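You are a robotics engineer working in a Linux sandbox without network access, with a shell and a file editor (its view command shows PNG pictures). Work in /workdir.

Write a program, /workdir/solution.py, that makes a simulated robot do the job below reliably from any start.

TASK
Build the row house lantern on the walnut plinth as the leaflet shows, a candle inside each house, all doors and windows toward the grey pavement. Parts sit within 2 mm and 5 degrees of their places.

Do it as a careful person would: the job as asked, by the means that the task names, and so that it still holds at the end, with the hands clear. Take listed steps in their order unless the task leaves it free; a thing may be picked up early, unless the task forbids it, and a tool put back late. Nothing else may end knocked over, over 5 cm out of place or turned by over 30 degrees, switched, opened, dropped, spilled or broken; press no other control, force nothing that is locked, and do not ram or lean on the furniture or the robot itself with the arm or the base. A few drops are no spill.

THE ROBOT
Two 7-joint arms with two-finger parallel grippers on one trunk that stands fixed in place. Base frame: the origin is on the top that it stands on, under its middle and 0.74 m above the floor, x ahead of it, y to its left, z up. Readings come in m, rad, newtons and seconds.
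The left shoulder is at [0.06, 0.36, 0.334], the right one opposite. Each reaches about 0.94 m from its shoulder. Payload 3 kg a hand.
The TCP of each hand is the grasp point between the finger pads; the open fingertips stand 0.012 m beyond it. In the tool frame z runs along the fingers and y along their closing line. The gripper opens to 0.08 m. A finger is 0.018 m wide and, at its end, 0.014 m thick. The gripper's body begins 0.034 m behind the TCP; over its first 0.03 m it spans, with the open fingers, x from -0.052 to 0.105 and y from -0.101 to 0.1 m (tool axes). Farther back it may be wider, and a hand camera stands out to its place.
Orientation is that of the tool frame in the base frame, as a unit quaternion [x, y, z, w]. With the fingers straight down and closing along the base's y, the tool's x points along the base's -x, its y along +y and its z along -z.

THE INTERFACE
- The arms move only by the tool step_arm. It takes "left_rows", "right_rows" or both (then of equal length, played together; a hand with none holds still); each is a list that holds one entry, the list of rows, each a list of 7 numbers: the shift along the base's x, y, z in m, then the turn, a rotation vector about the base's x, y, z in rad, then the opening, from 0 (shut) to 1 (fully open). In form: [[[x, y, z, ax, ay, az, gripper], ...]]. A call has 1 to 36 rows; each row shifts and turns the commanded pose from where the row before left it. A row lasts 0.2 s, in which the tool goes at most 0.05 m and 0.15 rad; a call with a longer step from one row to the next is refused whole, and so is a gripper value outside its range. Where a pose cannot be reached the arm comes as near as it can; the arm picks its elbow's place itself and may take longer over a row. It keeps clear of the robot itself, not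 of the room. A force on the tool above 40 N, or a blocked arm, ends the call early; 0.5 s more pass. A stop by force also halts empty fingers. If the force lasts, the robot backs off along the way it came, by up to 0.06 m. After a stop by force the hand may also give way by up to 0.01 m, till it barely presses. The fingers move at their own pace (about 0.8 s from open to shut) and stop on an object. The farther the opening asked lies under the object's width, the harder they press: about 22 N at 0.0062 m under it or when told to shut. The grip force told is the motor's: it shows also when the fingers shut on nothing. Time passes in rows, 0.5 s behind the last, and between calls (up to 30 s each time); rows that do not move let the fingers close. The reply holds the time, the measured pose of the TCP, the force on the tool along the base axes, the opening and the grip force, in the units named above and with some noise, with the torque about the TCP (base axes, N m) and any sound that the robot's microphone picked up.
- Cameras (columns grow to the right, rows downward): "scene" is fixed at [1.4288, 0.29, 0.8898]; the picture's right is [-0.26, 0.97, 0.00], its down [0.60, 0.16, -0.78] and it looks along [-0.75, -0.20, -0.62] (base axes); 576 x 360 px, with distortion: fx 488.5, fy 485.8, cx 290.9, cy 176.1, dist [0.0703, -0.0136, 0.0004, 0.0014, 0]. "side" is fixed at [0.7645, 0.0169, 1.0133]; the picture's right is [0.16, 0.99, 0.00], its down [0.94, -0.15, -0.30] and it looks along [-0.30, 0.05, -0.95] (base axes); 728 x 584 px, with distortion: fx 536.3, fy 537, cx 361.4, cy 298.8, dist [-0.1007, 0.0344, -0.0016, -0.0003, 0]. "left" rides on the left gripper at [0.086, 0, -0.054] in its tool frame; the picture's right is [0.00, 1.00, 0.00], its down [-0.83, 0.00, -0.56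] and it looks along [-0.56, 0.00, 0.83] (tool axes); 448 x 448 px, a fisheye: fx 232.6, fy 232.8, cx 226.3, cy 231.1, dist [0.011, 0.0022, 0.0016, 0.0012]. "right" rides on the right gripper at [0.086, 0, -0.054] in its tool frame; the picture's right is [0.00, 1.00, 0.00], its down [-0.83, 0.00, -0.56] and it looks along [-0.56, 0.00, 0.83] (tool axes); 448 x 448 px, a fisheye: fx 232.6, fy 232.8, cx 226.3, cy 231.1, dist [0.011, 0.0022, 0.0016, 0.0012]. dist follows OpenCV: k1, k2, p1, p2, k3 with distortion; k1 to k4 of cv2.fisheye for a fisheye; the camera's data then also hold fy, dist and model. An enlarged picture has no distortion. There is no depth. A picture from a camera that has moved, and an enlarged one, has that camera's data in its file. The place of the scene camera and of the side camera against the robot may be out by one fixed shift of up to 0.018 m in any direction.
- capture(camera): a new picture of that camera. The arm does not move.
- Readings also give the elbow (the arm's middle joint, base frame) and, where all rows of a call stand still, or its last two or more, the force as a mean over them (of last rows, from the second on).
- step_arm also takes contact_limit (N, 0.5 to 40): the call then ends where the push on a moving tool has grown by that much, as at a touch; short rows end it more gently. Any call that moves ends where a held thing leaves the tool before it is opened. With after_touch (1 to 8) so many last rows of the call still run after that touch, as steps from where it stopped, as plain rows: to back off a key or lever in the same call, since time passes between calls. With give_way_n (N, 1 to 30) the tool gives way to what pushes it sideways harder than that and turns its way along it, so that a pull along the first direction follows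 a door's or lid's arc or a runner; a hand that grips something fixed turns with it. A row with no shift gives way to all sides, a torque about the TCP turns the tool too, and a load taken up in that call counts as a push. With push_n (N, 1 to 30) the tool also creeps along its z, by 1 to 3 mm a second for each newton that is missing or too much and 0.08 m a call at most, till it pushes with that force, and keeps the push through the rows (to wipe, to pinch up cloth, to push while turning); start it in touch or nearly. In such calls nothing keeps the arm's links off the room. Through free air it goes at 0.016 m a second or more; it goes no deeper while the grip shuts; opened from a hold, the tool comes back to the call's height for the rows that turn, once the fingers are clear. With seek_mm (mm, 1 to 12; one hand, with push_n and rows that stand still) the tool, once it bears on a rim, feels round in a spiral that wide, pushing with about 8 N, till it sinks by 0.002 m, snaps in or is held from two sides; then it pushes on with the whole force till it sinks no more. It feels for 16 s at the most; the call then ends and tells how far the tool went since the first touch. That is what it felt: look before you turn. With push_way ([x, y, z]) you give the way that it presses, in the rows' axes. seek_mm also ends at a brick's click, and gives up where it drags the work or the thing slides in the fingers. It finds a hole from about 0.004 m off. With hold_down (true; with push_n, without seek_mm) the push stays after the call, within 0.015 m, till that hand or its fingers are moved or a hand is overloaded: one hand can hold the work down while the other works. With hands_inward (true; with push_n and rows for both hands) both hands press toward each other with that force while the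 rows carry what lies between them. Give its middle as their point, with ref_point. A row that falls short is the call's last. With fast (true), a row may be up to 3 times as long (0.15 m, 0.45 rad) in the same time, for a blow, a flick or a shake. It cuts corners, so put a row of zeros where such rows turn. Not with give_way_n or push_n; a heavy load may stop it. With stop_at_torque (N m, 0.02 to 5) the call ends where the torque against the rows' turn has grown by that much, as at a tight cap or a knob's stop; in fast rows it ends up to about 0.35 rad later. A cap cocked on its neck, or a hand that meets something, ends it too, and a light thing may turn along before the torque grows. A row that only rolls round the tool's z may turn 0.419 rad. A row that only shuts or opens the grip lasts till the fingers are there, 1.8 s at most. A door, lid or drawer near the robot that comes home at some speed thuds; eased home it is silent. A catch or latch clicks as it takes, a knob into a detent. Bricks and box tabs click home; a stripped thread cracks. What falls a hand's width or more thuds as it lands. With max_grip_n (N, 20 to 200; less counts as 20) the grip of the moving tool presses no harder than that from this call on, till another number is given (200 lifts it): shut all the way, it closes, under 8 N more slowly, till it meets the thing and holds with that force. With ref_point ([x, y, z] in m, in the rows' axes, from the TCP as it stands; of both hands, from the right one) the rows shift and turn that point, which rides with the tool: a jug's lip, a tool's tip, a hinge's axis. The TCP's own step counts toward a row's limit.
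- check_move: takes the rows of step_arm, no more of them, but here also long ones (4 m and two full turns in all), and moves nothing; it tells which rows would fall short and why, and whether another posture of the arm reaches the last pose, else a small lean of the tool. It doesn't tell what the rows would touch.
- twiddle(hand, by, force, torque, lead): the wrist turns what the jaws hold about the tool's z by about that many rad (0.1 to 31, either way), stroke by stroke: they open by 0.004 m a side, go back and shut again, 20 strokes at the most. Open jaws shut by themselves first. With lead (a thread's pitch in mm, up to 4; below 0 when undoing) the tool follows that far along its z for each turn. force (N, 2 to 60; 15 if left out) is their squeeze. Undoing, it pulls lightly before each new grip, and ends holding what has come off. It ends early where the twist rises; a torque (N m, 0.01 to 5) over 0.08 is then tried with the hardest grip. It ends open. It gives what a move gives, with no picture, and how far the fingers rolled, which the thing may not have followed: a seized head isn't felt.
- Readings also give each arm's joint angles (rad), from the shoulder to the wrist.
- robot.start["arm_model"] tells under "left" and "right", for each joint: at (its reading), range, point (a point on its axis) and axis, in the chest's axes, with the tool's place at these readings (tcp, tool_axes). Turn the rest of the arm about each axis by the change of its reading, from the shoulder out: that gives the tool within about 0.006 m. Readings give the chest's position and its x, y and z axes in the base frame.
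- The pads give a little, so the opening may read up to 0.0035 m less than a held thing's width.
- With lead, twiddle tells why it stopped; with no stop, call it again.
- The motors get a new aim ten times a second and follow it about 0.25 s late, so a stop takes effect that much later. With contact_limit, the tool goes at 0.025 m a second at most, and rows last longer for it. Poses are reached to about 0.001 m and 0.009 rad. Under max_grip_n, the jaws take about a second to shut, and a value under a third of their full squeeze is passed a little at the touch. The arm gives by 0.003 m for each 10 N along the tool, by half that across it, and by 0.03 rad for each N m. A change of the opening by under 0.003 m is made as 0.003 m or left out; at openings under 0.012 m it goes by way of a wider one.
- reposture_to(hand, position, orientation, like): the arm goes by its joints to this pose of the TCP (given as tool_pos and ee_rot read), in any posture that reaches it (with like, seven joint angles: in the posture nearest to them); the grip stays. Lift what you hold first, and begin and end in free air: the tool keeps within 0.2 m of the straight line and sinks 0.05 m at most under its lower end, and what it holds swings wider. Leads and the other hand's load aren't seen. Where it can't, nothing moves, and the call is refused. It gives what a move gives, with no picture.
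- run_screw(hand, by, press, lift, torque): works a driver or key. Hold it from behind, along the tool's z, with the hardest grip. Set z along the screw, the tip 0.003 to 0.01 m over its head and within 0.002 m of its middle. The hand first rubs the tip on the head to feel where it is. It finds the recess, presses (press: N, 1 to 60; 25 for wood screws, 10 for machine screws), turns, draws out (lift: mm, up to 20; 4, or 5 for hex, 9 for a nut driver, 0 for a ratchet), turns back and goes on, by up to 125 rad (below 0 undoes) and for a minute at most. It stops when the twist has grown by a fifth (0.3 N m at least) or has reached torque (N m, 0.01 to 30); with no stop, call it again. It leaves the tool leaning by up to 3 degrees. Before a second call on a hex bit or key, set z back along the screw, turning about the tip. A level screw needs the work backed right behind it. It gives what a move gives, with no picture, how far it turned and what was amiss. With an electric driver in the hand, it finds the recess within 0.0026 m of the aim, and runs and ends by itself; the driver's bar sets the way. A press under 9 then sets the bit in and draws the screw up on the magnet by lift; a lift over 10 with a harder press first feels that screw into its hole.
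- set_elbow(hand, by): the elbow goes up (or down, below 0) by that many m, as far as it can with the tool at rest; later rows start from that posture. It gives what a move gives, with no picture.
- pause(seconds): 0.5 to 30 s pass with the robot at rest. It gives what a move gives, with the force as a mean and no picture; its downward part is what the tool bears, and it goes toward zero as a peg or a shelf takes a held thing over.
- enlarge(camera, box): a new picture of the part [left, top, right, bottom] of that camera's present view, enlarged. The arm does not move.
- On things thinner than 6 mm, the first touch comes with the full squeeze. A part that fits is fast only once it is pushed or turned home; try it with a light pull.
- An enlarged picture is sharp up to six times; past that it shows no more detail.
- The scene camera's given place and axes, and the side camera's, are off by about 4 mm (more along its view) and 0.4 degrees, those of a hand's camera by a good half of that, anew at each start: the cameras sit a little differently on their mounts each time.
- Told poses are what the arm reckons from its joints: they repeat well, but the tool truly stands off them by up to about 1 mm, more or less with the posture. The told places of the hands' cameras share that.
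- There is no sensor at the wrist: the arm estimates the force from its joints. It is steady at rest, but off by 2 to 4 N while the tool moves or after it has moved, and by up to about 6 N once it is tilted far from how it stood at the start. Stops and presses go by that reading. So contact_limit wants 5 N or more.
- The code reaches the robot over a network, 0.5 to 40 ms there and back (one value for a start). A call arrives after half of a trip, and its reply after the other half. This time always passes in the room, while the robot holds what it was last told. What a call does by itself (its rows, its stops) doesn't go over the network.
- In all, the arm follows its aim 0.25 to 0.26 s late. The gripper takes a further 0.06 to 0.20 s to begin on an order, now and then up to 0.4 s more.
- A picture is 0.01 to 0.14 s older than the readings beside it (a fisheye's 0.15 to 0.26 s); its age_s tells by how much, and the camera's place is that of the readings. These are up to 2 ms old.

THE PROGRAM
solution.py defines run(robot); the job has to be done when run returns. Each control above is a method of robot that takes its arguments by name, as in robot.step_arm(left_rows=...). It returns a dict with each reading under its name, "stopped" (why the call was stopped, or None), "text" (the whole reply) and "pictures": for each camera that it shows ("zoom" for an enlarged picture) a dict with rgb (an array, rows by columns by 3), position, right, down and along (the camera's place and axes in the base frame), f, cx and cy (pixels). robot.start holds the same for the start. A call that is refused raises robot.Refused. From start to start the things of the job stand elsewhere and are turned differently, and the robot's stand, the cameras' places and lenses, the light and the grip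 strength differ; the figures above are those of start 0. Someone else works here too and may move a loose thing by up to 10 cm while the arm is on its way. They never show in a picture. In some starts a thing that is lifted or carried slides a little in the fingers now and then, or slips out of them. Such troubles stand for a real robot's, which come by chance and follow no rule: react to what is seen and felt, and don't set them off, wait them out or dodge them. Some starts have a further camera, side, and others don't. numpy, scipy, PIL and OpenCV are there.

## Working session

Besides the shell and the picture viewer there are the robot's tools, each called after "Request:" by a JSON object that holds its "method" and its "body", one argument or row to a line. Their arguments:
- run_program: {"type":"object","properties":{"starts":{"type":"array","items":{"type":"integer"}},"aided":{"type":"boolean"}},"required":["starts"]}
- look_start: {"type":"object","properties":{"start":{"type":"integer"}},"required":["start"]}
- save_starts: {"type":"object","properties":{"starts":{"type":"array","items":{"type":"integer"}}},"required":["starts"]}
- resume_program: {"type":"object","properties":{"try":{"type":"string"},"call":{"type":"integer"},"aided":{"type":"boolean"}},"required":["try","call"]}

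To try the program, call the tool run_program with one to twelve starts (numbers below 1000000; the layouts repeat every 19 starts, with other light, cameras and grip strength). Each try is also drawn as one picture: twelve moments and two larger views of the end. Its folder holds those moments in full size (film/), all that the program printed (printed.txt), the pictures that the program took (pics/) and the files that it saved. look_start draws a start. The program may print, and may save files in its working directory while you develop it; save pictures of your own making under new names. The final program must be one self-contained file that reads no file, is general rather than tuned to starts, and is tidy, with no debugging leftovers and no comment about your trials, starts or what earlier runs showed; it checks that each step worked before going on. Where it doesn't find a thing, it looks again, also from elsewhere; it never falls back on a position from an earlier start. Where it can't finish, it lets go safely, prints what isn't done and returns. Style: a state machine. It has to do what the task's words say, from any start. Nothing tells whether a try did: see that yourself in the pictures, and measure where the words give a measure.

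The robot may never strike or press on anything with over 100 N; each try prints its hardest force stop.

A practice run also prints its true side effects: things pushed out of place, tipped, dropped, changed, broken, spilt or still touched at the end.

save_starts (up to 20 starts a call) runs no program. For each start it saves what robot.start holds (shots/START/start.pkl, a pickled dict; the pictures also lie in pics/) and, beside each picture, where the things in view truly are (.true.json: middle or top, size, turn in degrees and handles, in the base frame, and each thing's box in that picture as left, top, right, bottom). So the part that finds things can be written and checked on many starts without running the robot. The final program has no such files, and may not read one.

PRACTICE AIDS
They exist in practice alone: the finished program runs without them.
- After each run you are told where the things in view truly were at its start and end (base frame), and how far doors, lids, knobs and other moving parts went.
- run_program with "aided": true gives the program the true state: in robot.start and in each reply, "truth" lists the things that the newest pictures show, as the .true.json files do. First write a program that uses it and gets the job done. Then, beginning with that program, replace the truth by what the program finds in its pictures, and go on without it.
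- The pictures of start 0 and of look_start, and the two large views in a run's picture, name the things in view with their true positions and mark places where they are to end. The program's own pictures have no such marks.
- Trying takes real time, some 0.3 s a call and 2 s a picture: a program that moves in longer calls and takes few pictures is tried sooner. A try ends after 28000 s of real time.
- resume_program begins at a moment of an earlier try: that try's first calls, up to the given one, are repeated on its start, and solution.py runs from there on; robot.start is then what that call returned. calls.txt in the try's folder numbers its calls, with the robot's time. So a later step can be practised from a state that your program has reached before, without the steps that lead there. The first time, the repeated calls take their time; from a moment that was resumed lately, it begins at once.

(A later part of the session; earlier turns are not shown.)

```bash
cd /workdir; cat dev/src/p0_head.py dev/src/p1_mesh.py
```

```text
"""Builds the row house lantern on its plinth.

The hand cameras find every thing by fitting a model of its edges and colours to
enlarged pictures.  A planner tests each grip against models of the arms and of all
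that stands on the table.  A state machine takes the parts in the leaflet's order:
locate, plan, grasp, carry, seat, verify.
"""
import itertools
from dataclasses import dataclass
from functools import cached_property

import cv2
import numpy as np
from scipy.spatial.transform import Rotation

MM = 1e-3
DEG = np.pi / 180
X, Y, Z = np.eye(3)


# ---------------------------------------------------------------- poses

def turn(vector):
    """The rotation matrix of a rotation vector."""
    return cv2.Rodrigues(np.asarray(vector, float))[0]


def turn_between(start, end):
    """The rotation vector that takes one rotation matrix to another."""
    return Rotation.from_matrix(end @ start.T).as_rotvec()


def pose(position=(0, 0, 0), rotation=np.eye(3)):
    result = np.eye(4)
    result[:3, :3], result[:3, 3] = rotation, position
    return result


def inverse(frame):
    return pose(-frame[:3, :3].T @ frame[:3, 3], frame[:3, :3].T)


def carry(frame, points):
    """Points given in a frame, as seen from that frame's parent."""
    return points @ frame[:3, :3].T + frame[:3, 3]


def shifted(frame, shift):
    return pose(frame[:3, 3] + shift, frame[:3, :3])


def nudged(frame, step, pivot):
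    """A frame shifted by step[:3] and turned by step[3:] about a pivot."""
    rotation = turn(step[3:])
    return pose(pivot + step[:3] + rotation @ (frame[:3, 3] - pivot), rotation @ frame[:3, :3])


def heading(frame):
    return np.arctan2(frame[1, 0] - frame[0, 1], frame[0, 0] + frame[1, 1])


def lean(frame):
    """The angle between a frame's z and the vertical."""
    return np.arccos(np.clip(frame[2, 2], -1, 1))


def wrapped(angle):
    return (angle + np.pi) % (2 * np.pi) - np.pi


def length(vectors):
    return np.linalg.norm(vectors, axis=-1)


def unit(vectors):
    return vectors / (length(vectors)[..., None] + 1e-15)


def dots(first, second):
    return np.einsum('...i,...i', first, second)
# ---------------------------------------------------------------- shapes

def loft(rings, paints):
    """A solid through anticlockwise rings (mm), closed at both ends.

    paints names the colour of each band between two rings, or of all; '-' is no set colour.
    """
    rings = np.array(rings, float) * MM
    paints = paints.split()
    return rings, paints * (len(rings) - 1) if len(paints) == 1 else paints


def boxy(profile, paints, x=0.0, y=0.0):
    """A loft of rectangles, each given as half width, half depth and height."""
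    return loft([[(x + i * a, y + j * b, z) for i, j in ((1, -1), (1, 1), (-1, 1), (-1, -1))]
                 for a, b, z in profile], paints)


def block(xs, ys, zs, paint='-'):
    a, b = np.ptp(xs) / 2, np.ptp(ys) / 2
    return boxy([(0, 0, zs[0]), (a, b, zs[0]), (a, b, zs[1]), (0, 0, zs[1])], paint, np.mean(xs), np.mean(ys))


def circle(radius, sides):
    angles = np.arange(sides) * 2 * np.pi / sides
    return 2 * radius / (1 + np.cos(np.pi / sides)) * np.stack([np.cos(angles), np.sin(angles)], 1)


def lathed(profile, paints, x=0.0, y=0.0, sides=24):
    """A loft of circles, each given as radius and height."""
    return loft([[(x + a, y + b, z) for a, b in circle(r, sides)] for r, z in profile], paints)


def patch(outline, paint):
    """A flat patch of paint that shows on the side from which its outline runs anticlockwise."""
    middle = [np.mean(outline, 0)] * len(outline)
    return loft([middle, outline, middle], '- ' + paint)


def prisms_of(rings):
    """Upright prisms that enclose a loft: centre, half sizes and the radius of the corners."""
    for lower, upper in zip(rings, rings[1:]):
        rise = upper[:, 2].min() - lower[:, 2].max()
        if rise < 1 * MM:
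            continue
        steps = 1 + int(np.abs(upper - lower)[:, :2].max() / (7 * MM))
        for step in range(steps):
            points = np.concatenate([lower + (upper - lower) * (step + k) / steps for k in (0, 1)])
            half = np.ptp(points, axis=0) / 2
            yield [*(points.min(0) + half), *half, half[:2].min() if len(lower) > 4 else 0]


class Shape:
    """The faces, edges, colours and bulk of a thing.  Its origin is the middle of its foot."""

    def __init__(self, lofts, spacing=2 * MM, bulk=None):
        quads, paints, edges = [], [], []
        for rings, bands in lofts:
            sides = rings.shape[1]
            after = np.roll(rings, -1, axis=1)
            quads.append(np.stack([rings[:-1], after[:-1], after[1:], rings[1:]], 2).reshape(-1, 4, 3))
            face = len(paints) + np.arange(len(bands) * sides).reshape(-1, sides)
            paints += [paint for paint in bands for _ in range(sides)]
            for i, j in itertools.product(range(len(bands)), range(sides)):
                edges.append((rings[i, j], rings[i + 1, j], face[i, j], face[i, j - 1]))
                if i:
                    edges.append((rings[i, j], after[i, j], face[i, j], face[i - 1, j]))
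        self.quads = np.concatenate(quads)
        self.paints = np.array(paints)
        areas = np.cross(self.quads[:, 2] - self.quads[:, 0], self.quads[:, 3] - self.quads[:, 1]) / 2
        self.normals, self.areas = unit(areas), length(areas)
        self.vertices = np.unique(self.quads.reshape(-1, 3).round(6), axis=0)
        self.prisms = np.array([prism for rings, _ in bulk or lofts for prism in prisms_of(rings)])
        low, high = (self.prisms[:, :3] - self.prisms[:, 3:6]).min(0), (self.prisms[:, :3] + self.prisms[:, 3:6]).max(0)
        self.centre, self.half = (high + low) / 2, (high - low) / 2
        self.radius = length(self.half)
        self.sample_edges(edges, spacing)
        self.sample_faces(2 * spacing)
        self.hull = np.concatenate([self.edge_points, self.skin])

    def sample_edges(self, edges, spacing):
        starts, ends, first, second = (np.array(column) for column in zip(*edges))
        bend = dots(self.normals[first], self.normals[second])
        spans = length(ends - starts)
        counts = ((bend < 0.9999) & (spans > 0.7 * MM)) * np.maximum(1, np.round(spans / spacing)).astype(int)
        edge = np.repeat(np.arange(len(counts)), counts)
        share = (np.concatenate([np.arange(n) for n in counts]) + 0.5) / counts[edge]
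        self.edge_points = starts[edge] + share[:, None] * (ends - starts)[edge]
        self.edge_ways = unit(ends - starts)[edge]
        self.edge_spans = spans[edge] / counts[edge]
        self.edge_faces = np.stack([first, second], 1)[edge]
        self.edge_creased = (bend < np.cos(40 * DEG))[edge]

    def sample_faces(self, spacing):
        count = int(self.areas.sum() / spacing ** 2)
        steps = np.arange(count) + 0.5
        self.skin_faces = np.searchsorted(np.cumsum(self.areas), steps / count * self.areas.sum())
        u, v = (0.1 + 0.8 * (steps * ratio % 1)[:, None] for ratio in (0.7548777, 0.5698403))
        a, b, c, d = self.quads[self.skin_faces].transpose(1, 0, 2)
        self.skin = (a + u * (b - a)) * (1 - v) + (d + u * (c - d)) * v

    def facing(self, eye):
        return dots(self.normals, eye - self.quads[:, 0]) > 1e-9

    def hides(self, eye, points):
        """Which points lie behind one of the faces, as seen from an eye."""
        front = self.facing(eye)
        corners, normals, rays = self.quads[front] - eye, self.normals[front], points - eye
        behind = rays @ normals.T < dots(normals, corners[:, 0]) - 0.05 * MM
        for fence in np.cross(corners, np.roll(corners, -1, axis=1)).transpose(1, 2, 0):
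            behind &= rays @ fence <= 1e-16
        return behind.any(1)

    def edges_seen(self, eye):
        """The edge samples that show from an eye, as outline or as crease."""
        fronts = self.facing(eye)[self.edge_faces].sum(1)
        index = np.flatnonzero((fronts == 1) | (fronts == 2) & self.edge_creased)
        return index[~self.hides(eye, self.edge_points[index])]

    def skin_seen(self, eye):
        """The painted samples that show from an eye, and how squarely they face it."""
        slant = dots(self.normals[self.skin_faces], unit(eye - self.skin))
        index = np.flatnonzero((slant > 0.15) & (self.paints[self.skin_faces] != '-'))
        index = index[~self.hides(eye, self.skin[index])]
        return index, slant[index]

    def crossed(self, eye, points):
        """Which lines of sight from an eye pass through the bulk on the way to their points."""
        rays = (points - eye)[:, None] + 1e-12
        centres, halves = self.prisms[:, :3] - eye, self.prisms[:, 3:6] - 0.5 * MM
        first, second = (centres - halves) / rays, (centres + halves) / rays
        enter, leave = np.minimum(first, second).max(2), np.maximum(first, second).min(2)
        return ((enter < leave) & (enter < 1) & (leave > 0)).any(1)

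    def distance(self, points):
        """How far points lie outside the bulk; negative inside."""
        corner = self.prisms[:, 6]
        beyond = np.abs(points[:, None] - self.prisms[:, :3]) - self.prisms[:, 3:6]
        x, y, z = beyond[..., 0] + corner, beyond[..., 1] + corner, beyond[..., 2]
        flat = np.hypot(np.maximum(x, 0), np.maximum(y, 0)) + np.minimum(np.maximum(x, y), 0) - corner
        return (np.hypot(np.maximum(flat, 0), np.maximum(z, 0)) + np.minimum(np.maximum(flat, z), 0)).min(1)
```

```bash
cd /workdir; cat dev/src/p2_kit.py dev/src/p3_world.py
```

```text
# ---------------------------------------------------------------- the kit (sizes in mm)

WIDTH, DEPTH = 28, 26
GROUND_HEIGHT, UPPER_HEIGHT = 42, 36
SLAB, PITCH, ROW, DISC = 16, 58.5, 5, 0.4
TREE_PEGS = ((-108, -15, SLAB), (108, -15, SLAB))
FLAT_PEG, MANSARD_PEG = (12, 10, 14), (-8, 12, 27)
TRAY_FLOOR = 5


def facade(x, half, low, high, paint, out=0.3):
    corners = ((-half, low), (half, low), (half, high), (-half, high))
    return patch([(x + a, -DEPTH - out, z) for a, z in corners], paint)


def window(x, half, low, high):
    return [facade(x, half, low + 1, high - 0.5, '-', 0.2),
            facade(x, half + 1.7, low - 2, low + 0.3, 'white', 0.6),
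            facade(x, half + 1.7, high, high + 3, 'white', 0.5)]


def peg(x, y, z):
    return lathed([(0, z), (4, z), (4, z + 7.8), (2.8, z + 9), (0, z + 9)], 'pale', x, y, 16)


def storey(paint, height, front):
    top = height + 5
    return Shape([boxy([(24, 22, 0), (WIDTH, DEPTH, 0), (WIDTH, DEPTH, height), (23.1, 21.1, height),
                  (23.1, 21.1, top - 1.3), (21.8, 19.8, top), (19.3, 17.3, top), (19.3, 17.3, height - 4),
                  (24, 22, height - 4), (24, 22, 0)],
                 f'{paint} {paint} {paint} pale pale pale - - -')] + front)


def ground_floor(paint):
    door = [facade(-13.3, 8, 0.5, 34, 'white'), facade(-13.3, 6, 1, 31, '-', 0.5)]
    return storey(paint, GROUND_HEIGHT, door + window(10.6, 8.2, 14, 33))


def upper_floor(paint):
    return storey(paint, UPPER_HEIGHT, window(-12, 5.4, 9, 28) + window(12, 5.4, 9, 28))


def roof(profile, paint):
    return boxy([(0, 0, 8), (24, 22, 8), (24, 22, 0), (WIDTH, DEPTH, 0)] + profile,
                '- - ' + f'{paint} ' * (len(profile) + 1))


def gable_roof():
    return Shape([roof([(WIDTH, DEPTH, 9), (0.2, DEPTH, 35), (0, 0, 35)], 'navy'),
                  patch([(x, -DEPTH - 0.4, 16.4 + z) for x, z in circle(5, 16)], 'white')])


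def flat_roof():
    return Shape([roof([(WIDTH, DEPTH, 14), (0, 0, 14)], 'white'), peg(*FLAT_PEG),
                  block((-WIDTH, WIDTH), (-DEPTH, -20), (14, 20), 'white')])


def mansard_roof():
    return Shape([roof([(WIDTH, DEPTH, 9), (19.2, DEPTH, 27), (0, 0, 27)], 'slate'), peg(*MANSARD_PEG),
                  facade(-9, 4.2, 10, 21, 'white', 1), facade(9, 4.2, 10, 21, 'white', 1)])


def candle():
    return Shape([lathed([(0, 0), (17.5, 0), (17.5, 16.6), (0, 16.6)], 'white'),
                  lathed([(0, 17), (1.5, 17), (4, 22), (0.8, 31.5), (0, 31.5)], 'yellow', sides=12)])


def chimney_pot():
    return Shape([lathed([(4.5, 0), (7, 0), (7, 18), (8, 18), (8, 22), (4.5, 22), (4.5, 0)],
                         'clay clay clay clay clay -', sides=20)], 1.5 * MM)


def tree():
    return Shape([lathed([(0, 0), (12, 0), (12, 14), (4, 14), (4, 26), (6.5, 26), (13, 33), (13, 48), (3, 64), (0, 64)],
                         '- - - - green green green green green', sides=20)])


def wedge(x, i, j):
    """One of the four corners of the socket at x."""
    def ring(inset, z):
        a, b, leg = 23.1 - inset, 21.1 - inset, 18 - 3.4 * inset
        return [(x + i * u, ROW + j * v, z) for u, v in ((a, b), (a - leg, b), (a, b - leg))][::i * j]
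    rings = [ring(0, SLAB), ring(0, SLAB + 3.8), ring(1.2, SLAB + 5)]
    return loft([[np.mean(rings[0], 0)] * 3, *rings, [np.mean(rings[-1], 0)] * 3], 'pale')


def plinth():
    lofts = [block((-125, 125), (-45, 45), (0, SLAB), 'walnut'),
             block((-87.75, 87.75), (-42.2, -25.2), (SLAB, SLAB + 1.3), 'grey')]
    for x in (-PITCH, 0, PITCH):
        lofts.append(patch([(x + a, ROW + b, SLAB + DISC) for a, b in circle(17.5, 24)], 'yellow'))
        lofts += [wedge(x, i, j) for i in (-1, 1) for j in (-1, 1)]
    return Shape(lofts + [peg(*where) for where in TREE_PEGS], 3 * MM)


def tray():
    """The outside of a tray, and its floor and rims as its bulk."""
    a, b, wall, height = 126, 123, 7, 12
    rims = [block(xs, ys, (0, height)) for xs, ys in (
        ((-a, a), (b - wall, b)), ((-a, a), (-b, wall - b)), ((a - wall, a), (-b, b)), ((-a, wall - a), (-b, b)))]
    return Shape([block((-a, a), (-b, b), (0, height - 1), 'wood')], 8 * MM,
                 rims + [block((-a, a), (-b, b), (0, TRAY_FLOOR))])


def leaflet():
    """The leaflet's face with its dark view from above, and the board with its stand as its bulk."""
    sheet, panel = (patch([(xs[i], y, zs[j]) for i, j in ((0, 0), (1, 0), (1, 1), (0, 1))], paint)
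                    for xs, y, zs, paint in (((-211, 211), 0, (0, 305), 'white'), ((11, 191), -0.5, (13, 77), '-')))
    return Shape([sheet, panel], 10 * MM, [block((-213, 213), (-1, 40), (0, 308))])


def holds(height, shifts=(), lower=(), across=None):
    """Where the pads may lie, the best first: closing axis (y is 1), shift along the face, height."""
    along = [(0, height)] + [(0, z) for z in lower] + [(s * x, height) for x in shifts for s in (-1, 1)]
    crosswise = [] if across is None else [(0, x, z - height + across) for x, z in along]
    return [(1, x, z) for x, z in along] + crosswise


class Kind:
    """A sort of thing.

    paint is the colour that picks it out, pads says where it may be held, and a spun one is round.
    rests are the turns in which it can lie on a table, the right one first.
    """

    def __init__(self, name, shape, paint, pads=(), rests=((X, 0),), spun=False, width=2 * DEPTH):
        self.name, self.shape, self.paint, self.pads, self.spun = name, shape, paint, pads, spun
        self.rests = [turn(axis * angle * DEG) for axis, angle in rests]
        self.widths = 2 * WIDTH * MM, width * MM


def box_rests(sideways, *more):
    return (X, 0), (Y, sideways), (Y, -sideways), (X, 90), (X, -90), *more


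COLOURS = ('red', 'teal', 'yellow')
GROUND = {paint: Kind(f'{paint} ground floor', ground_floor(paint), paint,
                      holds(33, (11, 19), (37, 22, 10), 33), box_rests(90, (X, 180))) for paint in COLOURS}
UPPER = {paint: Kind(f'{paint} upper floor', upper_floor(paint), paint,
                     holds(27, (11, 19), (31, 18, 10), 27), box_rests(90, (X, 180))) for paint in COLOURS}
GABLE = Kind('gable roof', gable_roof(), 'navy', holds(14, (9,), (17,), 12), box_rests(137))
FLAT = Kind('flat roof', flat_roof(), 'white', holds(12.5, (11, 19), (15, 7), 12.5), box_rests(90, (X, 175)))
MANSARD = Kind('mansard roof', mansard_roof(), 'slate', holds(16, (10,), (20,), 12), box_rests(116, (X, 167)))
CANDLE = Kind('candle', candle(), 'white', holds(17, (), (8,)), ((Y, 0), (Y, 90), (Y, 139)), True, 35)
CHIMNEY = Kind('chimney pot', chimney_pot(), 'clay', holds(17, (), (21, 13, 6)), ((Y, 0), (Y, 87), (Y, 180)), True, 16)
TREE = Kind('tree', tree(), 'green', holds(42, (), (47, 36)), ((Y, 0), (Y, 88)), True, 26)
PLINTH = Kind('plinth', plinth(), 'walnut')
TRAY = Kind('tray', tray(), 'wood')
LEAFLET = Kind('leaflet', leaflet(), 'white', rests=((X, -30),))
# ---------------------------------------------------------------- things and the room that they take

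@dataclass(eq=False)
class Thing:
    """A shape at a pose in the base frame."""
    shape: Shape
    frame: np.ndarray
    kind: Kind = None

    @property
    def centre(self):
        return carry(self.frame, self.shape.centre)

    def at(self, frame):
        return Thing(self.shape, frame, self.kind)

    def distance(self, points, reach):
        """How far points lie from the thing, or the reach where they lie farther."""
        local = carry(inverse(self.frame), points)
        result = np.zeros(len(points)) + reach
        near = (np.abs(local - self.shape.centre) - self.shape.half).max(1) < reach
        if near.any():
            result[near] = np.minimum(result[near], self.shape.distance(local[near]))
        return result

    def hides(self, eye, points):
        rays, towards = unit(points - eye), self.centre - eye
        result = length(towards - (rays @ towards)[:, None] * rays) < self.shape.radius
        if result.any():
            back = inverse(self.frame)
            result[result] = self.shape.crossed(carry(back, eye), carry(back, points[result]))
        return result


def clearance(things, points, radii=0.0, reach=20 * MM):
    """The least room between balls and things, up to a reach."""
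    radii = np.zeros(len(points)) + radii
    low, high = (points - radii[:, None]).min(0), (points + radii[:, None]).max(0)
    for thing in things:
        span = np.abs(thing.frame[:3, :3]) @ thing.shape.half + reach
        if (thing.centre + span > low).all() and (thing.centre - span < high).all():
            reach = min(reach, (thing.distance(points, radii + reach) - radii).min())
    return reach


def fixture(lofts, x=0.0, y=0.0):
    return Thing(Shape(lofts, 1.0), pose((x, y, 0)))


def column(profile, x, y):
    return fixture([lathed([(0, 0)] + profile + [(0, profile[-1][1])], '-')], x, y)


TABLE = fixture([block((-1500, 1500), (-1500, 1500), (-200, 0))])
UNSEEN = fixture([block((-1500, 1500), (-1500, 1500), (-200, 290))])
MAST = column([(58, 0), (58, 130), (30, 130), (30, 900)], 0, 0)
PEDESTAL = [(107, 0), (107, 140), (78, 140), (78, 260), (90, 260), (90, 760)]

FINGER = Shape([loft([[(x * a, y, z) for x, y in ((1, 0), (1, thick), (-1, thick), (-1, 0))] for a, thick, z in (
    (0, 0, -34), (10.5, 26, -34), (10.5, 26, -24), (9, 14, 1), (9, 14, 12), (0, 0, 12))], '-')], 2.5 * MM)
PALM = Shape([boxy([(0, 0, -125), (32, 102, -125), (32, 102, -85), (20, 102, -45), (18, 100, -34), (0, 0, -34)], '-'),
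              block((-52, -28), (-16, 16), (-80, -43))], 6 * MM)
CAMERA_BODY = Shape([block((78, 112), (-16, 16), (-80, -46)), block((30, 90), (-10, 10), (-100, -70))], 5 * MM)
PAD_CENTRE, WIDE_OPEN = 3.25 * MM, 80 * MM


def finger_frames(gap):
    return [pose(side * gap / 2 * Y, turn(Z * np.pi * (side < 0))) for side in (1, -1)]


def hand_points(gap):
    """Points on the hand's surface in the tool frame; those of the fingers come first."""
    return np.concatenate([carry(frame, FINGER.hull) for frame in finger_frames(gap)] + [PALM.hull, CAMERA_BODY.hull])


def hand_turn(azimuth, tilt=0.0):
    """Fingers down and camera toward an azimuth; a tilt about the closing line raises the camera."""
    return turn(azimuth * Z) @ np.diag([1.0, -1, -1]) @ turn(tilt * Y)


def hand_azimuth(frame):
    return np.arctan2(frame[0, 1], -frame[1, 1])
```

```bash
cd /workdir; cat dev/src/p4_arm.py
```

```text
# ---------------------------------------------------------------- the arms

ROW_SHIFT, ROW_TURN, ROWS_PER_CALL = 45 * MM, 0.14, 36
JOINT_MARGIN, ELBOW_BEND = 0.1, 0.62
CRUISE_ROOM, LINK_ROOM, LEAST_ROOM = 15 * MM, 8 * MM, 1.2 * MM
SAFE_HEIGHT = 0.42


class Halted(Exception):
    """A move did not get where it was sent."""


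def eased(steps):
    """Shares of a way that begin and end slowly, none of them longer than one of so many steps."""
    count = int(np.ceil(steps)) + 2
    speeds = np.minimum(1, (np.minimum(np.arange(count), np.arange(count)[::-1]) + 0.7) / 2)
    return np.cumsum(speeds) / speeds.sum()


def glide(start, end, swing=None, about=None, shift=ROW_SHIFT):
    """The tool's poses, row by row, from start to end.

    swing is its turn about the vertical; with about, it keeps to an arc round that point.
    """
    if swing is None:
        swing = wrapped(hand_azimuth(end) - hand_azimuth(start))
    rest = Rotation.from_matrix((turn(swing * Z) @ start[:3, :3]).T @ end[:3, :3]).as_rotvec()
    first, last = start[:3, 3], end[:3, 3]
    span = length(last - first)
    if about is not None:
        near, far = (complex(*(point - about)[:2]) for point in (first, last))
        spiral = np.log(far / near)
        span = np.hypot(abs(spiral) * max(abs(near), abs(far)), last[2] - first[2])
    poses = []
    for share in eased(max(span / shift, (abs(swing) + length(rest)) / ROW_TURN)):
        position = first + share * (last - first)
        if about is not None:
            point = near * np.exp(share * spiral)
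            position[:2] = about[0] + point.real, about[1] + point.imag
        poses.append(pose(position, turn(share * swing * Z) @ start[:3, :3] @ turn(share * rest)))
    return poses


class Arm:
    """One arm: its readings, a model of its joints and links, and its moves."""

    def __init__(self, robot, name):
        self.robot, self.name = robot, name
        model = robot.start['arm_model'][name]
        chest = pose(robot.start['chest position'], np.array(robot.start['chest axes']).T)
        self.zero, self.limits = np.array(model['at']), np.array(model['range'])
        self.pivots = carry(chest, np.array(model['point']))
        self.axes = unit(np.array(model['axis'])) @ chest[:3, :3].T
        self.home = chest @ pose(model['tcp'], np.array(model['tool_axes']).T)
        self.twists = np.zeros((7, 4, 4))
        self.twists[:, :3, :3] = np.cross(np.eye(3), self.axes[:, None])
        self.twists[:, :3, 3] = np.cross(self.pivots, self.axes)
        self.base = self.pivots[0] * (1, 1, 0)
        self.pedestal = column(PEDESTAL, *self.base[:2])
        self.read(robot.start)
        self.order = self.gap
        self.load = None

    def read(self, reply):
        rotation = Rotation.from_quat(reply[self.name + '_ee_rot']).as_matrix()
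        self.tool = pose(reply[self.name + '_tool_pos'], rotation)
        self.joints = np.array(reply[self.name + '_joint angles'])
        self.gap = reply[self.name + '_finger_gap']
        self.force = np.array(reply[self.name + '_contact_force'])
        return reply['stopped'] if 'stopped' in reply else None

    # -- the model

    def chain(self, joints):
        """The tool's pose and the joints' pivots and axes in a posture."""
        angles = (joints - self.zero)[:, None, None]
        frames = np.eye(4) + np.sin(angles) * self.twists + (1 - np.cos(angles)) * self.twists @ self.twists
        for i in range(1, 7):
            frames[i] = frames[i - 1] @ frames[i]
        pivots = (frames[:, :3, :3] @ self.pivots[..., None])[..., 0] + frames[:, :3, 3]
        return frames[6] @ self.home, pivots, (frames[:, :3, :3] @ self.axes[..., None])[..., 0]

    def follow(self, joints, poses):
        """The postures that the arm takes along poses, or None where it would near a limit."""
        low = np.minimum(self.limits[:, 0] + JOINT_MARGIN, joints - 0.02)
        high = np.maximum(self.limits[:, 1] - JOINT_MARGIN, joints + 0.02)
        low[3] = min(ELBOW_BEND, joints[3] - 0.02)
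        postures = []
        for target in poses:
            before = joints
            for share in (0.5, 1, 1):
                tool, pivots, axes = self.chain(joints)
                error = np.append(target[:3, 3] - tool[:3, 3], cv2.Rodrigues(target[:3, :3] @ tool[:3, :3].T)[0])
                effect = np.hstack([np.cross(axes, tool[:3, 3] - pivots), axes])
                joints = joints + effect @ np.linalg.solve(effect.T @ effect + 1e-7 * np.eye(6), share * error)
            if (joints < low).any() or (joints > high).any() or np.abs(joints - before).max() > 0.45:
                return None
            postures.append(joints)
        return postures

    def links(self, joints):
        """Balls that enclose the links from the elbow to the flange: centres and radii."""
        tool, pivots, axes = self.chain(joints)
        elbow, wrist, flange = pivots[3], pivots[5], tool[:3, 3] - 0.13 * tool[:3, 2]
        aside = 0.075 * axes[5]
        balls = [(elbow, 0.1), (wrist, 0.06), (wrist + aside, 0.058), (wrist - aside, 0.058), (pivots[6], 0.055),
                 (pivots[6] - 0.05 * tool[:3, 2], 0.05), (flange, 0.06), (flange - 0.04 * tool[:3, 2], 0.05)]
        balls += [(wrist - share * (wrist - elbow), 0.085) for share in (0.2, 0.4, 0.6, 0.8)]
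        return tuple(np.array(column) for column in zip(*balls))

    def passes(self, joints, poses, things, points, room):
        """The posture after poses, if the links and points on the tool keep clear of things all along."""
        postures = self.follow(joints, poses)
        if postures is None:
            return None
        centres, radii = (np.concatenate(column) for column in zip(*map(self.links, postures)))
        if clearance([thing for thing in things if thing is not self.pedestal], centres, radii) < LINK_ROOM:
            return None
        if clearance(things, np.concatenate([carry(frame, points) for frame in poses]), reach=room) < room:
            return None
        return postures[-1]

    def route(self, joints, start, end, things, gap, load=None):
        """A free way up, across and down: its poses and the last posture, or None."""
        hand = hand_points(gap)[::3]
        laden = hand if load is None else np.concatenate([hand, carry(load.frame, load.shape.hull[::4])])
        swing = wrapped(hand_azimuth(end) - hand_azimuth(start))
        for swing in (swing, swing - 2 * np.pi * np.sign(swing)):
            for rise in (0, 0.04, 0.09, 0.16, 0.24, 0.32):
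                level = max(start[2, 3], end[2, 3]) + rise
                up, over = (shifted(frame, (level - frame[2, 3]) * Z) for frame in (start, end))
                legs = [(glide(start, up), hand, 0.0), (glide(up, over, swing, self.base), laden, CRUISE_ROOM),
                        (glide(over, end), hand, LEAST_ROOM)]
                legs = [leg for leg, frame in zip(legs, (start, None, end)) if frame is None or level - frame[2, 3] > MM]
                poses = [frame for leg in legs for frame in leg[0]]
                if self.follow(joints, poses) is None:
                    break
                posture = joints
                for leg, points, room in legs:
                    posture = self.passes(posture, leg, things if room else [], points, room)
                    if posture is None:
                        break
                else:
                    return poses, posture
        return None

    def drift(self):
        """How far the elbow has swung from the upright plane through shoulder and wrist."""
        pivots = self.chain(self.joints)[1]
        return abs(unit(np.cross(Z, pivots[5] - pivots[1])) @ (pivots[3] - pivots[1]))

    # -- the moves

    def rows(self, poses):
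        return [[*(after[:3, 3] - before[:3, 3]), *turn_between(before[:3, :3], after[:3, :3]), self.order / WIDE_OPEN]
                for before, after in zip([self.tool] + poses, poses)]

    def play(self, rows, **guards):
        """Plays rows; returns why they were stopped, or None."""
        rows = np.array(rows)
        rows[:, 6] = np.clip(rows[:, 6], 0, 1)
        for chunk in np.array_split(rows, -(-len(rows) // ROWS_PER_CALL)):
            stopped = self.read(self.robot.step_arm(**{self.name + '_rows': [chunk.tolist()]}, **guards))
            if stopped:
                return stopped
        return None

    def drive(self, poses, **guards):
        """Moves along poses, all the way."""
        stopped = self.play(self.rows(poses), **guards)
        if stopped or length(self.tool[:3, 3] - poses[-1][:3, 3]) > 8 * MM:
            raise Halted(stopped or 'the arm fell short')

    def can_drive(self, poses):
        reply = self.robot.check_move(**{self.name + '_rows': [self.rows(poses)]})
        return 'would fall short' not in reply['text']

    def grip(self, gap):
        self.order = min(gap, WIDE_OPEN)
        self.play([[0] * 6 + [self.order / WIDE_OPEN]])

    def settle(self):
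        self.read(self.robot.pause(seconds=0.5))

    def rise(self, height):
        if height > self.tool[2, 3] + MM:
            self.drive(glide(self.tool, shifted(self.tool, (height - self.tool[2, 3]) * Z)))

    def azimuth(self):
        return np.arctan2(*(self.tool[:2, 3] - self.base[:2])[::-1])

    def stand(self, azimuth):
        """Goes high up into the arm's easiest posture, pointing toward an azimuth."""
        first = self.azimuth()
        for step in np.linspace(first, azimuth, 2 + int(abs(azimuth - first) / (75 * DEG)))[1:]:
            joints = np.array([step * self.axes[0, 2], 0, 0, 1.8, 0, np.pi - 1.8, 0])
            tool = self.chain(joints)[0]
            stopped = self.read(self.robot.reposture_to(
                hand=self.name, position=tool[:3, 3].tolist(), like=joints.tolist(),
                orientation=Rotation.from_matrix(tool[:3, :3]).as_quat().tolist()))
            if stopped:
                raise Halted(stopped)
```

```bash
cd /workdir; cat dev/src/p5_see.py
```

```text
# ---------------------------------------------------------------- pictures

# Each paint as the logs of brightness, red over green and green over blue, in a light
# that makes the table TABLE_COLOUR: three means, then three spreads.
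TABLE_COLOUR = np.array([176.0, 166.0, 136.0])
PAINTS = {
    'table': (5.05, 0.06, 0.19, 0.18, 0.018, 0.024),
    'floor': (4.8, 0.07, 0.13, 0.15, 0.02, 0.025),
    'wood': (4.15, 0.35, 0.28, 0.4, 0.05, 0.05),
    'walnut': (3.95, 0.23, 0.23, 0.3, 0.05, 0.06),
    'white': (5.25, 0.0, 0.07, 0.3, 0.022, 0.033),
    'pale': (5.05, 0.12, 0.23, 0.25, 0.04, 0.05),
    'grey': (4.84, 0.0, 0.08, 0.15, 0.02, 0.03),
    'red': (4.1, 0.78, 0.25, 0.55, 0.18, 0.11),
    'teal': (4.25, -0.4, 0.08, 0.45, 0.14, 0.05),
    'yellow': (4.7, 0.22, 0.68, 0.4, 0.06, 0.16),
    'navy': (4.4, -0.09, -0.16, 0.3, 0.04, 0.06),
    'slate': (4.2, -0.03, 0.04, 0.45, 0.03, 0.04),
    'clay': (4.6, 0.53, 0.33, 0.35, 0.07, 0.06),
    'green': (4.3, -0.3, 0.53, 0.28, 0.08, 0.09),
}
BACKGROUND = ('table', 'wood', 'walnut', 'floor')
CAMERA_SLOPE = 34 * DEG


def sample(image, pixels):
    pixels = np.asarray(pixels, np.float32)
    return cv2.remap(image, pixels.reshape(len(pixels), -1, 2), None, cv2.INTER_LINEAR).reshape(
        pixels.shape[:-1] + image.shape[2:])


def camera_frame(data):
    axes = np.stack([data['right'], data['down'], data['along']], 1)
    return pose(data['position'], Rotation.from_matrix(axes).as_matrix())


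class Picture:
    """An enlarged picture from a hand camera, with the maps that are worked out from it."""

    def __init__(self, camera, data):
        self.camera, self.told, self.rgb = camera, camera_frame(data), data['rgb']
        self.told_focus, self.middle = data['f'], np.array([data['cx'], data['cy']]) - 0.5
        arm = camera.arm
        self.tool = arm.tool
        self.hand = [Thing(FINGER, arm.tool @ frame) for frame in finger_frames(arm.gap)] + [Thing(PALM, arm.tool)]
        self.maps = {}

    @property
    def frame(self):
        return self.told @ self.camera.error

    @property
    def focus(self):
        return self.told_focus * self.camera.scale

    @property
    def eye(self):
        return self.frame[:3, 3]

    def project(self, points):
        """The pixels of points, and their depths."""
        local = carry(inverse(self.frame), points)
        depths = np.maximum(local[..., 2], MM)
        return local[..., :2] * (self.focus / depths)[..., None] + self.middle, depths

    def frames(self, points, border=4):
        pixels = self.project(points)[0]
        return ((pixels > border) & (pixels < np.array(self.rgb.shape[1::-1]) - 1 - border)).all(-1)

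    def unhidden(self, points, covers):
        result, eye = np.ones(len(points), bool), self.eye
        for thing in self.hand + covers:
            result[result] = ~thing.hides(eye, points[result])
        return result

    def shows(self, points, covers):
        result = self.frames(points)
        result[result] = self.unhidden(points[result], covers)
        return result

    def grain(self, point):
        """The size of a pixel at a point."""
        return self.project(point)[1] / self.focus

    @cached_property
    def balanced(self):
        return cv2.GaussianBlur((self.rgb * self.camera.gains).astype(np.float32), (0, 0), 0.8)

    @cached_property
    def tone(self):
        return np.sqrt(self.balanced + 10)

    @cached_property
    def colours(self):
        red, green, blue = cv2.split(np.log(self.balanced + 8))
        return np.stack([(red + green + blue) / 3, red - green, green - blue])

    def likelihood(self, paint):
        if ('likelihood', paint) not in self.maps:
            mean, spread = np.float32(PAINTS[paint]).reshape(2, 3, 1, 1)
            off = (((self.colours - mean) / spread) ** 2).sum(0)
            self.maps['likelihood', paint] = (1 + off / 10) ** -6.5 / spread.prod()
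        return self.maps['likelihood', paint]

    def painted(self, paint):
        """For each pixel, the odds (0 to 1) that it shows a paint and not the background."""
        if paint not in self.maps:
            own = self.likelihood(paint)
            self.maps[paint] = own / (own + 4 + sum(self.likelihood(other) for other in BACKGROUND if other != paint))
        return self.maps[paint]

    @cached_property
    def thin_edges(self):
        """At each edge pixel, a vector at twice the angle of the edge's normal."""
        across, down = (cv2.Sobel(self.tone, cv2.CV_32F, k, 1 - k) / 8 for k in (1, 0))
        xx, xy, yy = dots(across, across), dots(across, down), dots(down, down)
        angle, strength = np.arctan2(2 * xy, xx - yy), np.hypot(2 * xy, xx - yy)
        grid = np.indices(strength.shape)[::-1].transpose(1, 2, 0)
        step = np.stack([np.cos(angle / 2), np.sin(angle / 2)], -1)
        crest = (strength >= sample(strength, grid + step)) & (strength > sample(strength, grid - step))
        faint = max(0.1 ** 2, 10 * np.median(strength))
        weight = crest * strength / (strength + faint)
        return np.float32(np.stack([weight * np.cos(angle), weight * np.sin(angle)], -1))

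    def edges(self, blur):
        """The thin edges, spread over so many pixels with their height kept."""
        level = max(0, round(2 * np.log2(blur)))
        if level not in self.maps:
            blur = 2 ** (level / 2)
            self.maps[level] = cv2.GaussianBlur(self.thin_edges, (0, 0), blur) * np.float32(2.5 * blur)
        return self.maps[level]


class Camera:
    """A hand's camera.  error and scale correct its told place and lens, gains its colours."""

    def __init__(self, arm):
        data = arm.robot.start['pictures'][arm.name]
        self.arm, self.focus, self.middle = arm, data['f'], np.array([data['cx'], data['cy']])
        self.size = np.array(data['rgb'].shape[1::-1])
        self.mount = inverse(arm.tool) @ camera_frame(data)
        self.error, self.scale, self.gains = np.eye(4), 1.0, None

    def viewpoint(self, target, azimuth, slope, distance):
        """The tool's pose that shows a target from an azimuth, at a slope off the vertical."""
        rotation = hand_turn(azimuth, CAMERA_SLOPE - slope)
        camera = pose(rotation=rotation) @ self.mount
        return pose(target - distance * camera[:3, 2] - camera[:3, 3], rotation)

    def enlarge(self, direction, half):
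        """A picture round a direction (angles right and down from the axis), half as wide as that angle."""
        half = np.clip(half * self.focus, self.size[0] / 12, self.size[0] / 3)
        middle = np.clip(self.middle + np.array(direction) * self.focus, half + 30, self.size - half - 30)
        box = [int(corner) for corner in (*(middle - half), *(middle + half))]
        return Picture(self, self.arm.robot.enlarge(camera=self.arm.name, box=box)['pictures']['zoom'])

    def picture_of(self, point, radius):
        local = carry(inverse(self.arm.tool @ self.mount), point)
        return self.enlarge(unit(local[:2]) * np.arctan2(length(local[:2]), local[2]), np.arctan2(radius, length(local)))

    def balance(self, pictures, points):
        """Sets the gains from points of the table's plane, most of which are bare table."""
        colours = np.concatenate([sample(picture.rgb, picture.project(points[picture.shows(points, [])])[0])
                                  for picture in pictures]).astype(float)
        red, _, blue = colours.T
        warm = colours[(red > blue * np.percentile(red / (blue + 1), 15))]
        ranked = warm[np.argsort(warm.sum(1))]
        self.gains = TABLE_COLOUR / np.median(ranked[len(ranked) // 2:], axis=0)


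# ---------------------------------------------------------------- fitting shapes to pictures

@dataclass
class Outline:
    """The edge samples of a thing that a picture shows."""
    points: np.ndarray
    across: np.ndarray
    spans: np.ndarray
    normals: np.ndarray

    @classmethod
    def of(cls, thing, picture, shown, most=None):
        shape, frame = thing.shape, picture.frame
        index = shape.edges_seen(carry(inverse(thing.frame), frame[:3, 3]))
        if most and len(index) > most:
            index = index[np.linspace(0, len(index) - 1, most).astype(int)]
        points = carry(thing.frame, shape.edge_points[index])
        keep = shown(points)
        index, points = index[keep], points[keep]
        across = np.cross(unit(points - frame[:3, 3]), shape.edge_ways[index] @ thing.frame[:3, :3].T)
        return cls(points, unit(across), shape.edge_spans[index] * length(across), across @ frame[:3, :2])

    def response(self, picture, blur, shifts):
        """How well each sample, at each shift, lies on an edge that runs its way: -1 to 1."""
        x, y = unit(self.normals).T
        edges = picture.edges(blur / picture.grain(self.points.mean(0)))
        found = sample(edges, picture.project(self.points + shifts[:, None])[0])
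        return np.clip(found[..., 0] * (x * x - y * y) + found[..., 1] * (2 * x * y), -1, 1)

    def offsets(self, picture, reach):
        """How far each sample lies from the edge near it, and the weight of that finding."""
        pixels, depths = picture.project(self.points)
        normals = unit(self.normals)
        grains = depths / picture.focus * length(self.across @ picture.frame[:3, :2])
        reach = max(1.5, round(reach / grains.mean()))
        steps = np.arange(-reach - 1, reach + 1.1, 0.5)
        lines = pixels[:, None] + steps[:, None] * normals[:, None]
        profile = sum(sample(picture.tone, lines + side * normals[:, None, ::-1] * (-1, 1)) for side in (-2, 0, 2)) / 3
        slope = length(profile[:, 2:] - profile[:, :-2])
        before, middle, after = slope[:, :-2], slope[:, 1:-1], slope[:, 2:]
        merit = ((middle > before) & (middle >= after)) * np.sqrt(middle) * np.exp(-0.85 * (steps[2:-2] / reach) ** 2)
        best = np.arange(len(merit)), merit.argmax(1)
        before, middle, after = before[best], middle[best], after[best]
        found = steps[2:-2][best[1]] + 0.25 * (before - after) / np.minimum(before - 2 * middle + after, -1e-9)
        trust = (merit[best] > 0) * middle ** 2 / (middle ** 2 + 0.15 ** 2)
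        offsets = np.where(trust > 0, found, 0) * grains
        outlying = 1 + (offsets / (0.4 * reach * grains)) ** 2
        return offsets, trust / outlying * self.spans / (2 * MM) / ((0.35 * MM) ** 2 + (0.5 * grains) ** 2)

    def leverage(self, pivot):
        """How a shift and a turn about a pivot move each sample across its edge."""
        return np.hstack([self.across, np.cross(self.points - pivot, self.across)])


def paint_response(thing, picture, shown, shifts, most=80):
    """For each shift, how well the thing's faces show their paints (-1 to 1), or None."""
    index, slants = thing.shape.skin_seen(carry(inverse(thing.frame), picture.eye))
    index, slants = (array[::1 + len(index) // most] for array in (index, slants))
    points = carry(thing.frame, thing.shape.skin[index])
    keep = shown(points)
    points, slants, paints = points[keep], slants[keep], thing.shape.paints[thing.shape.skin_faces[index[keep]]]
    total = np.zeros(len(shifts))
    for paint in set(paints):
        pixels = picture.project(points[paints == paint] + shifts[:, None])[0]
        total += sample(2 * picture.painted(paint) - 1, pixels) @ slants[paints == paint]
    return total / (slants.sum() + 1e-9)


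def sweep(thing, frames, shifts, pictures, covers, blur):
    """The thing at the one of these poses and shifts that fits best."""
    scores = np.zeros((len(frames), len(shifts)))
    for (i, frame), picture in itertools.product(enumerate(frames), pictures):
        def shown(points):
            return picture.unhidden(points, covers)
        outline = Outline.of(thing.at(frame), picture, shown, 140)
        if len(outline.points) > 10:
            scores[i] += outline.response(picture, blur, shifts) @ outline.spans / outline.spans.sum()
            scores[i] += 0.4 * paint_response(thing.at(frame), picture, shown, shifts)
    i, j = np.unravel_index(scores.argmax(), scores.shape)
    return thing.at(shifted(frames[i], shifts[j]))


def slack(shift, rise, tip, spin, axes=np.eye(3)):
    """How firmly a pose is known beforehand, from its spreads along and about axes."""
    spreads = np.array([*np.broadcast_to(shift, 2), rise, *np.broadcast_to(tip, 2), spin])
    both = np.kron(np.eye(2), axes)
    return both @ np.diag(spreads ** -2.0) @ both.T


STANDING = slack(10 * MM, 0.4 * MM, 0.05 * DEG, 10 * DEG)
TUMBLED = slack(10 * MM, 3 * MM, 6 * DEG, 10 * DEG)


def refine(thing, pictures, covers, firmness=STANDING, reaches=(1.5, 1.0, 0.7, 0.5)):
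    """The thing, moved until its edges lie on those of the pictures."""
    moved = np.zeros(6)
    for reach in reaches:
        matrix, pull = firmness.copy(), -firmness @ moved
        for picture in pictures:
            outline = Outline.of(thing, picture, lambda points: picture.shows(points, covers))
            if len(outline.points) > 5:
                offsets, weights = outline.offsets(picture, reach * MM)
                leverage = outline.leverage(thing.centre)
                matrix += leverage.T * weights @ leverage
                pull += leverage.T * weights @ offsets
        step = np.linalg.solve(matrix, pull)
        moved += step
        thing = thing.at(nudged(thing.frame, step, thing.centre))
    return thing


@dataclass
class Fit:
    """How well pictures bear out a thing.

    seen is the length of its edges in view, edges the share of them that is there, paint the
    share of its faces in the right colour, and evidence a sum that ranks rival readings.
    """
    thing: Thing
    seen: float = 0.0
    edges: float = 0.0
    paint: float = 0.0
    evidence: float = 0.0
    lead: float = np.inf

    @classmethod
    def of(cls, thing, pictures, covers, blur=0.6 * MM):
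        fit, still = cls(thing), np.zeros((1, 3))
        for picture in pictures:
            def shown(points):
                return picture.shows(points, covers)
            outline = Outline.of(thing, picture, shown)
            if len(outline.points) > 5:
                span = outline.spans.sum()
                fit.seen += span
                fit.edges += outline.response(picture, blur, still)[0] @ outline.spans
                fit.paint += span * (1 + paint_response(thing, picture, shown, still)[0]) / 2
        fit.evidence = fit.edges - 0.35 * fit.seen
        fit.edges, fit.paint = fit.edges / (fit.seen + 1e-9), fit.paint / (fit.seen + 1e-9)
        return fit


def calibrate(camera, thing, pictures):
    """Finds the camera's error, and with it the pose of a thing that it shows from several sides."""
    count = 13 + 3 * len(pictures)
    firmness = np.diag(np.full(count, (0.5 * MM) ** -2))
    firmness[:6, :6] = slack(10 * MM, 0.3 * MM, 0.05 * DEG, 10 * DEG)
    firmness[6:12, 6:12] = slack(2.5 * MM, 3.5 * MM, 0.2 * DEG, 0.2 * DEG)
    firmness[12, 12] = 0.003 ** -2
    moved = np.zeros(count)
    for reach in (None, 1.5, 1.0, 0.7, 0.5, 0.5):
        matrix, pull = firmness.copy(), -firmness @ moved
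        for i, picture in enumerate(pictures):
            own = slice(13 + 3 * i, 16 + 3 * i)
            here = thing.at(shifted(thing.frame, moved[own]))
            found = here if reach else settle(here, [picture], [], 8 * MM)
            outline = Outline.of(found, picture, lambda points: picture.shows(points, []))
            offsets, weights = outline.offsets(picture, (reach or 1) * MM)
            offsets += dots(outline.across, outline.points - carry(here.frame @ inverse(found.frame), outline.points))
            leverage = np.zeros((len(offsets), count))
            leverage[:, :6], leverage[:, own] = outline.leverage(thing.centre), outline.across
            leverage[:, 6:12] = -outline.leverage(picture.eye) @ np.kron(np.eye(2), picture.frame[:3, :3])
            leverage[:, 12] = dots(outline.normals, carry(inverse(picture.frame), outline.points)[:, :2])
            weights *= 0.3
            matrix += leverage.T * weights @ leverage
            pull += leverage.T * weights @ offsets
        step = np.linalg.solve(matrix, pull)
        moved += step
        thing = thing.at(nudged(thing.frame, step[:6], thing.centre))
        camera.error = camera.error @ pose(step[6:9], turn(step[9:12]))
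        camera.scale += step[12]
    return thing


def square(reach, count, first=X, second=Y):
    """Shifts on a grid, count of them to each side of the middle."""
    steps = np.linspace(-reach, reach, 2 * count + 1)
    return (steps[:, None, None] * first + steps[:, None] * second).reshape(-1, 3)


def turned(thing, angles, axis=Z):
    """The thing's pose, turned about its middle by each of the angles."""
    return [nudged(thing.frame, np.append(np.zeros(3), angle * axis), thing.centre) for angle in angles]


def is_round(thing):
    return thing.kind.spun and abs(thing.frame[2, 2]) > 0.9


def settle(thing, pictures, covers, reach, firmness=STANDING):
    """The thing at its best fit within a reach of where it is thought to be."""
    while reach > 1.5 * MM:
        step = reach / 6
        angles = [0] if is_round(thing) else np.arange(-1, 2) * min(2 * step / thing.shape.radius, 8 * DEG)
        thing = sweep(thing, turned(thing, angles), square(reach, 6), pictures, covers, max(0.6 * step, 0.5 * MM))
        reach = 1.3 * step
    return refine(thing, pictures, covers, firmness)
```

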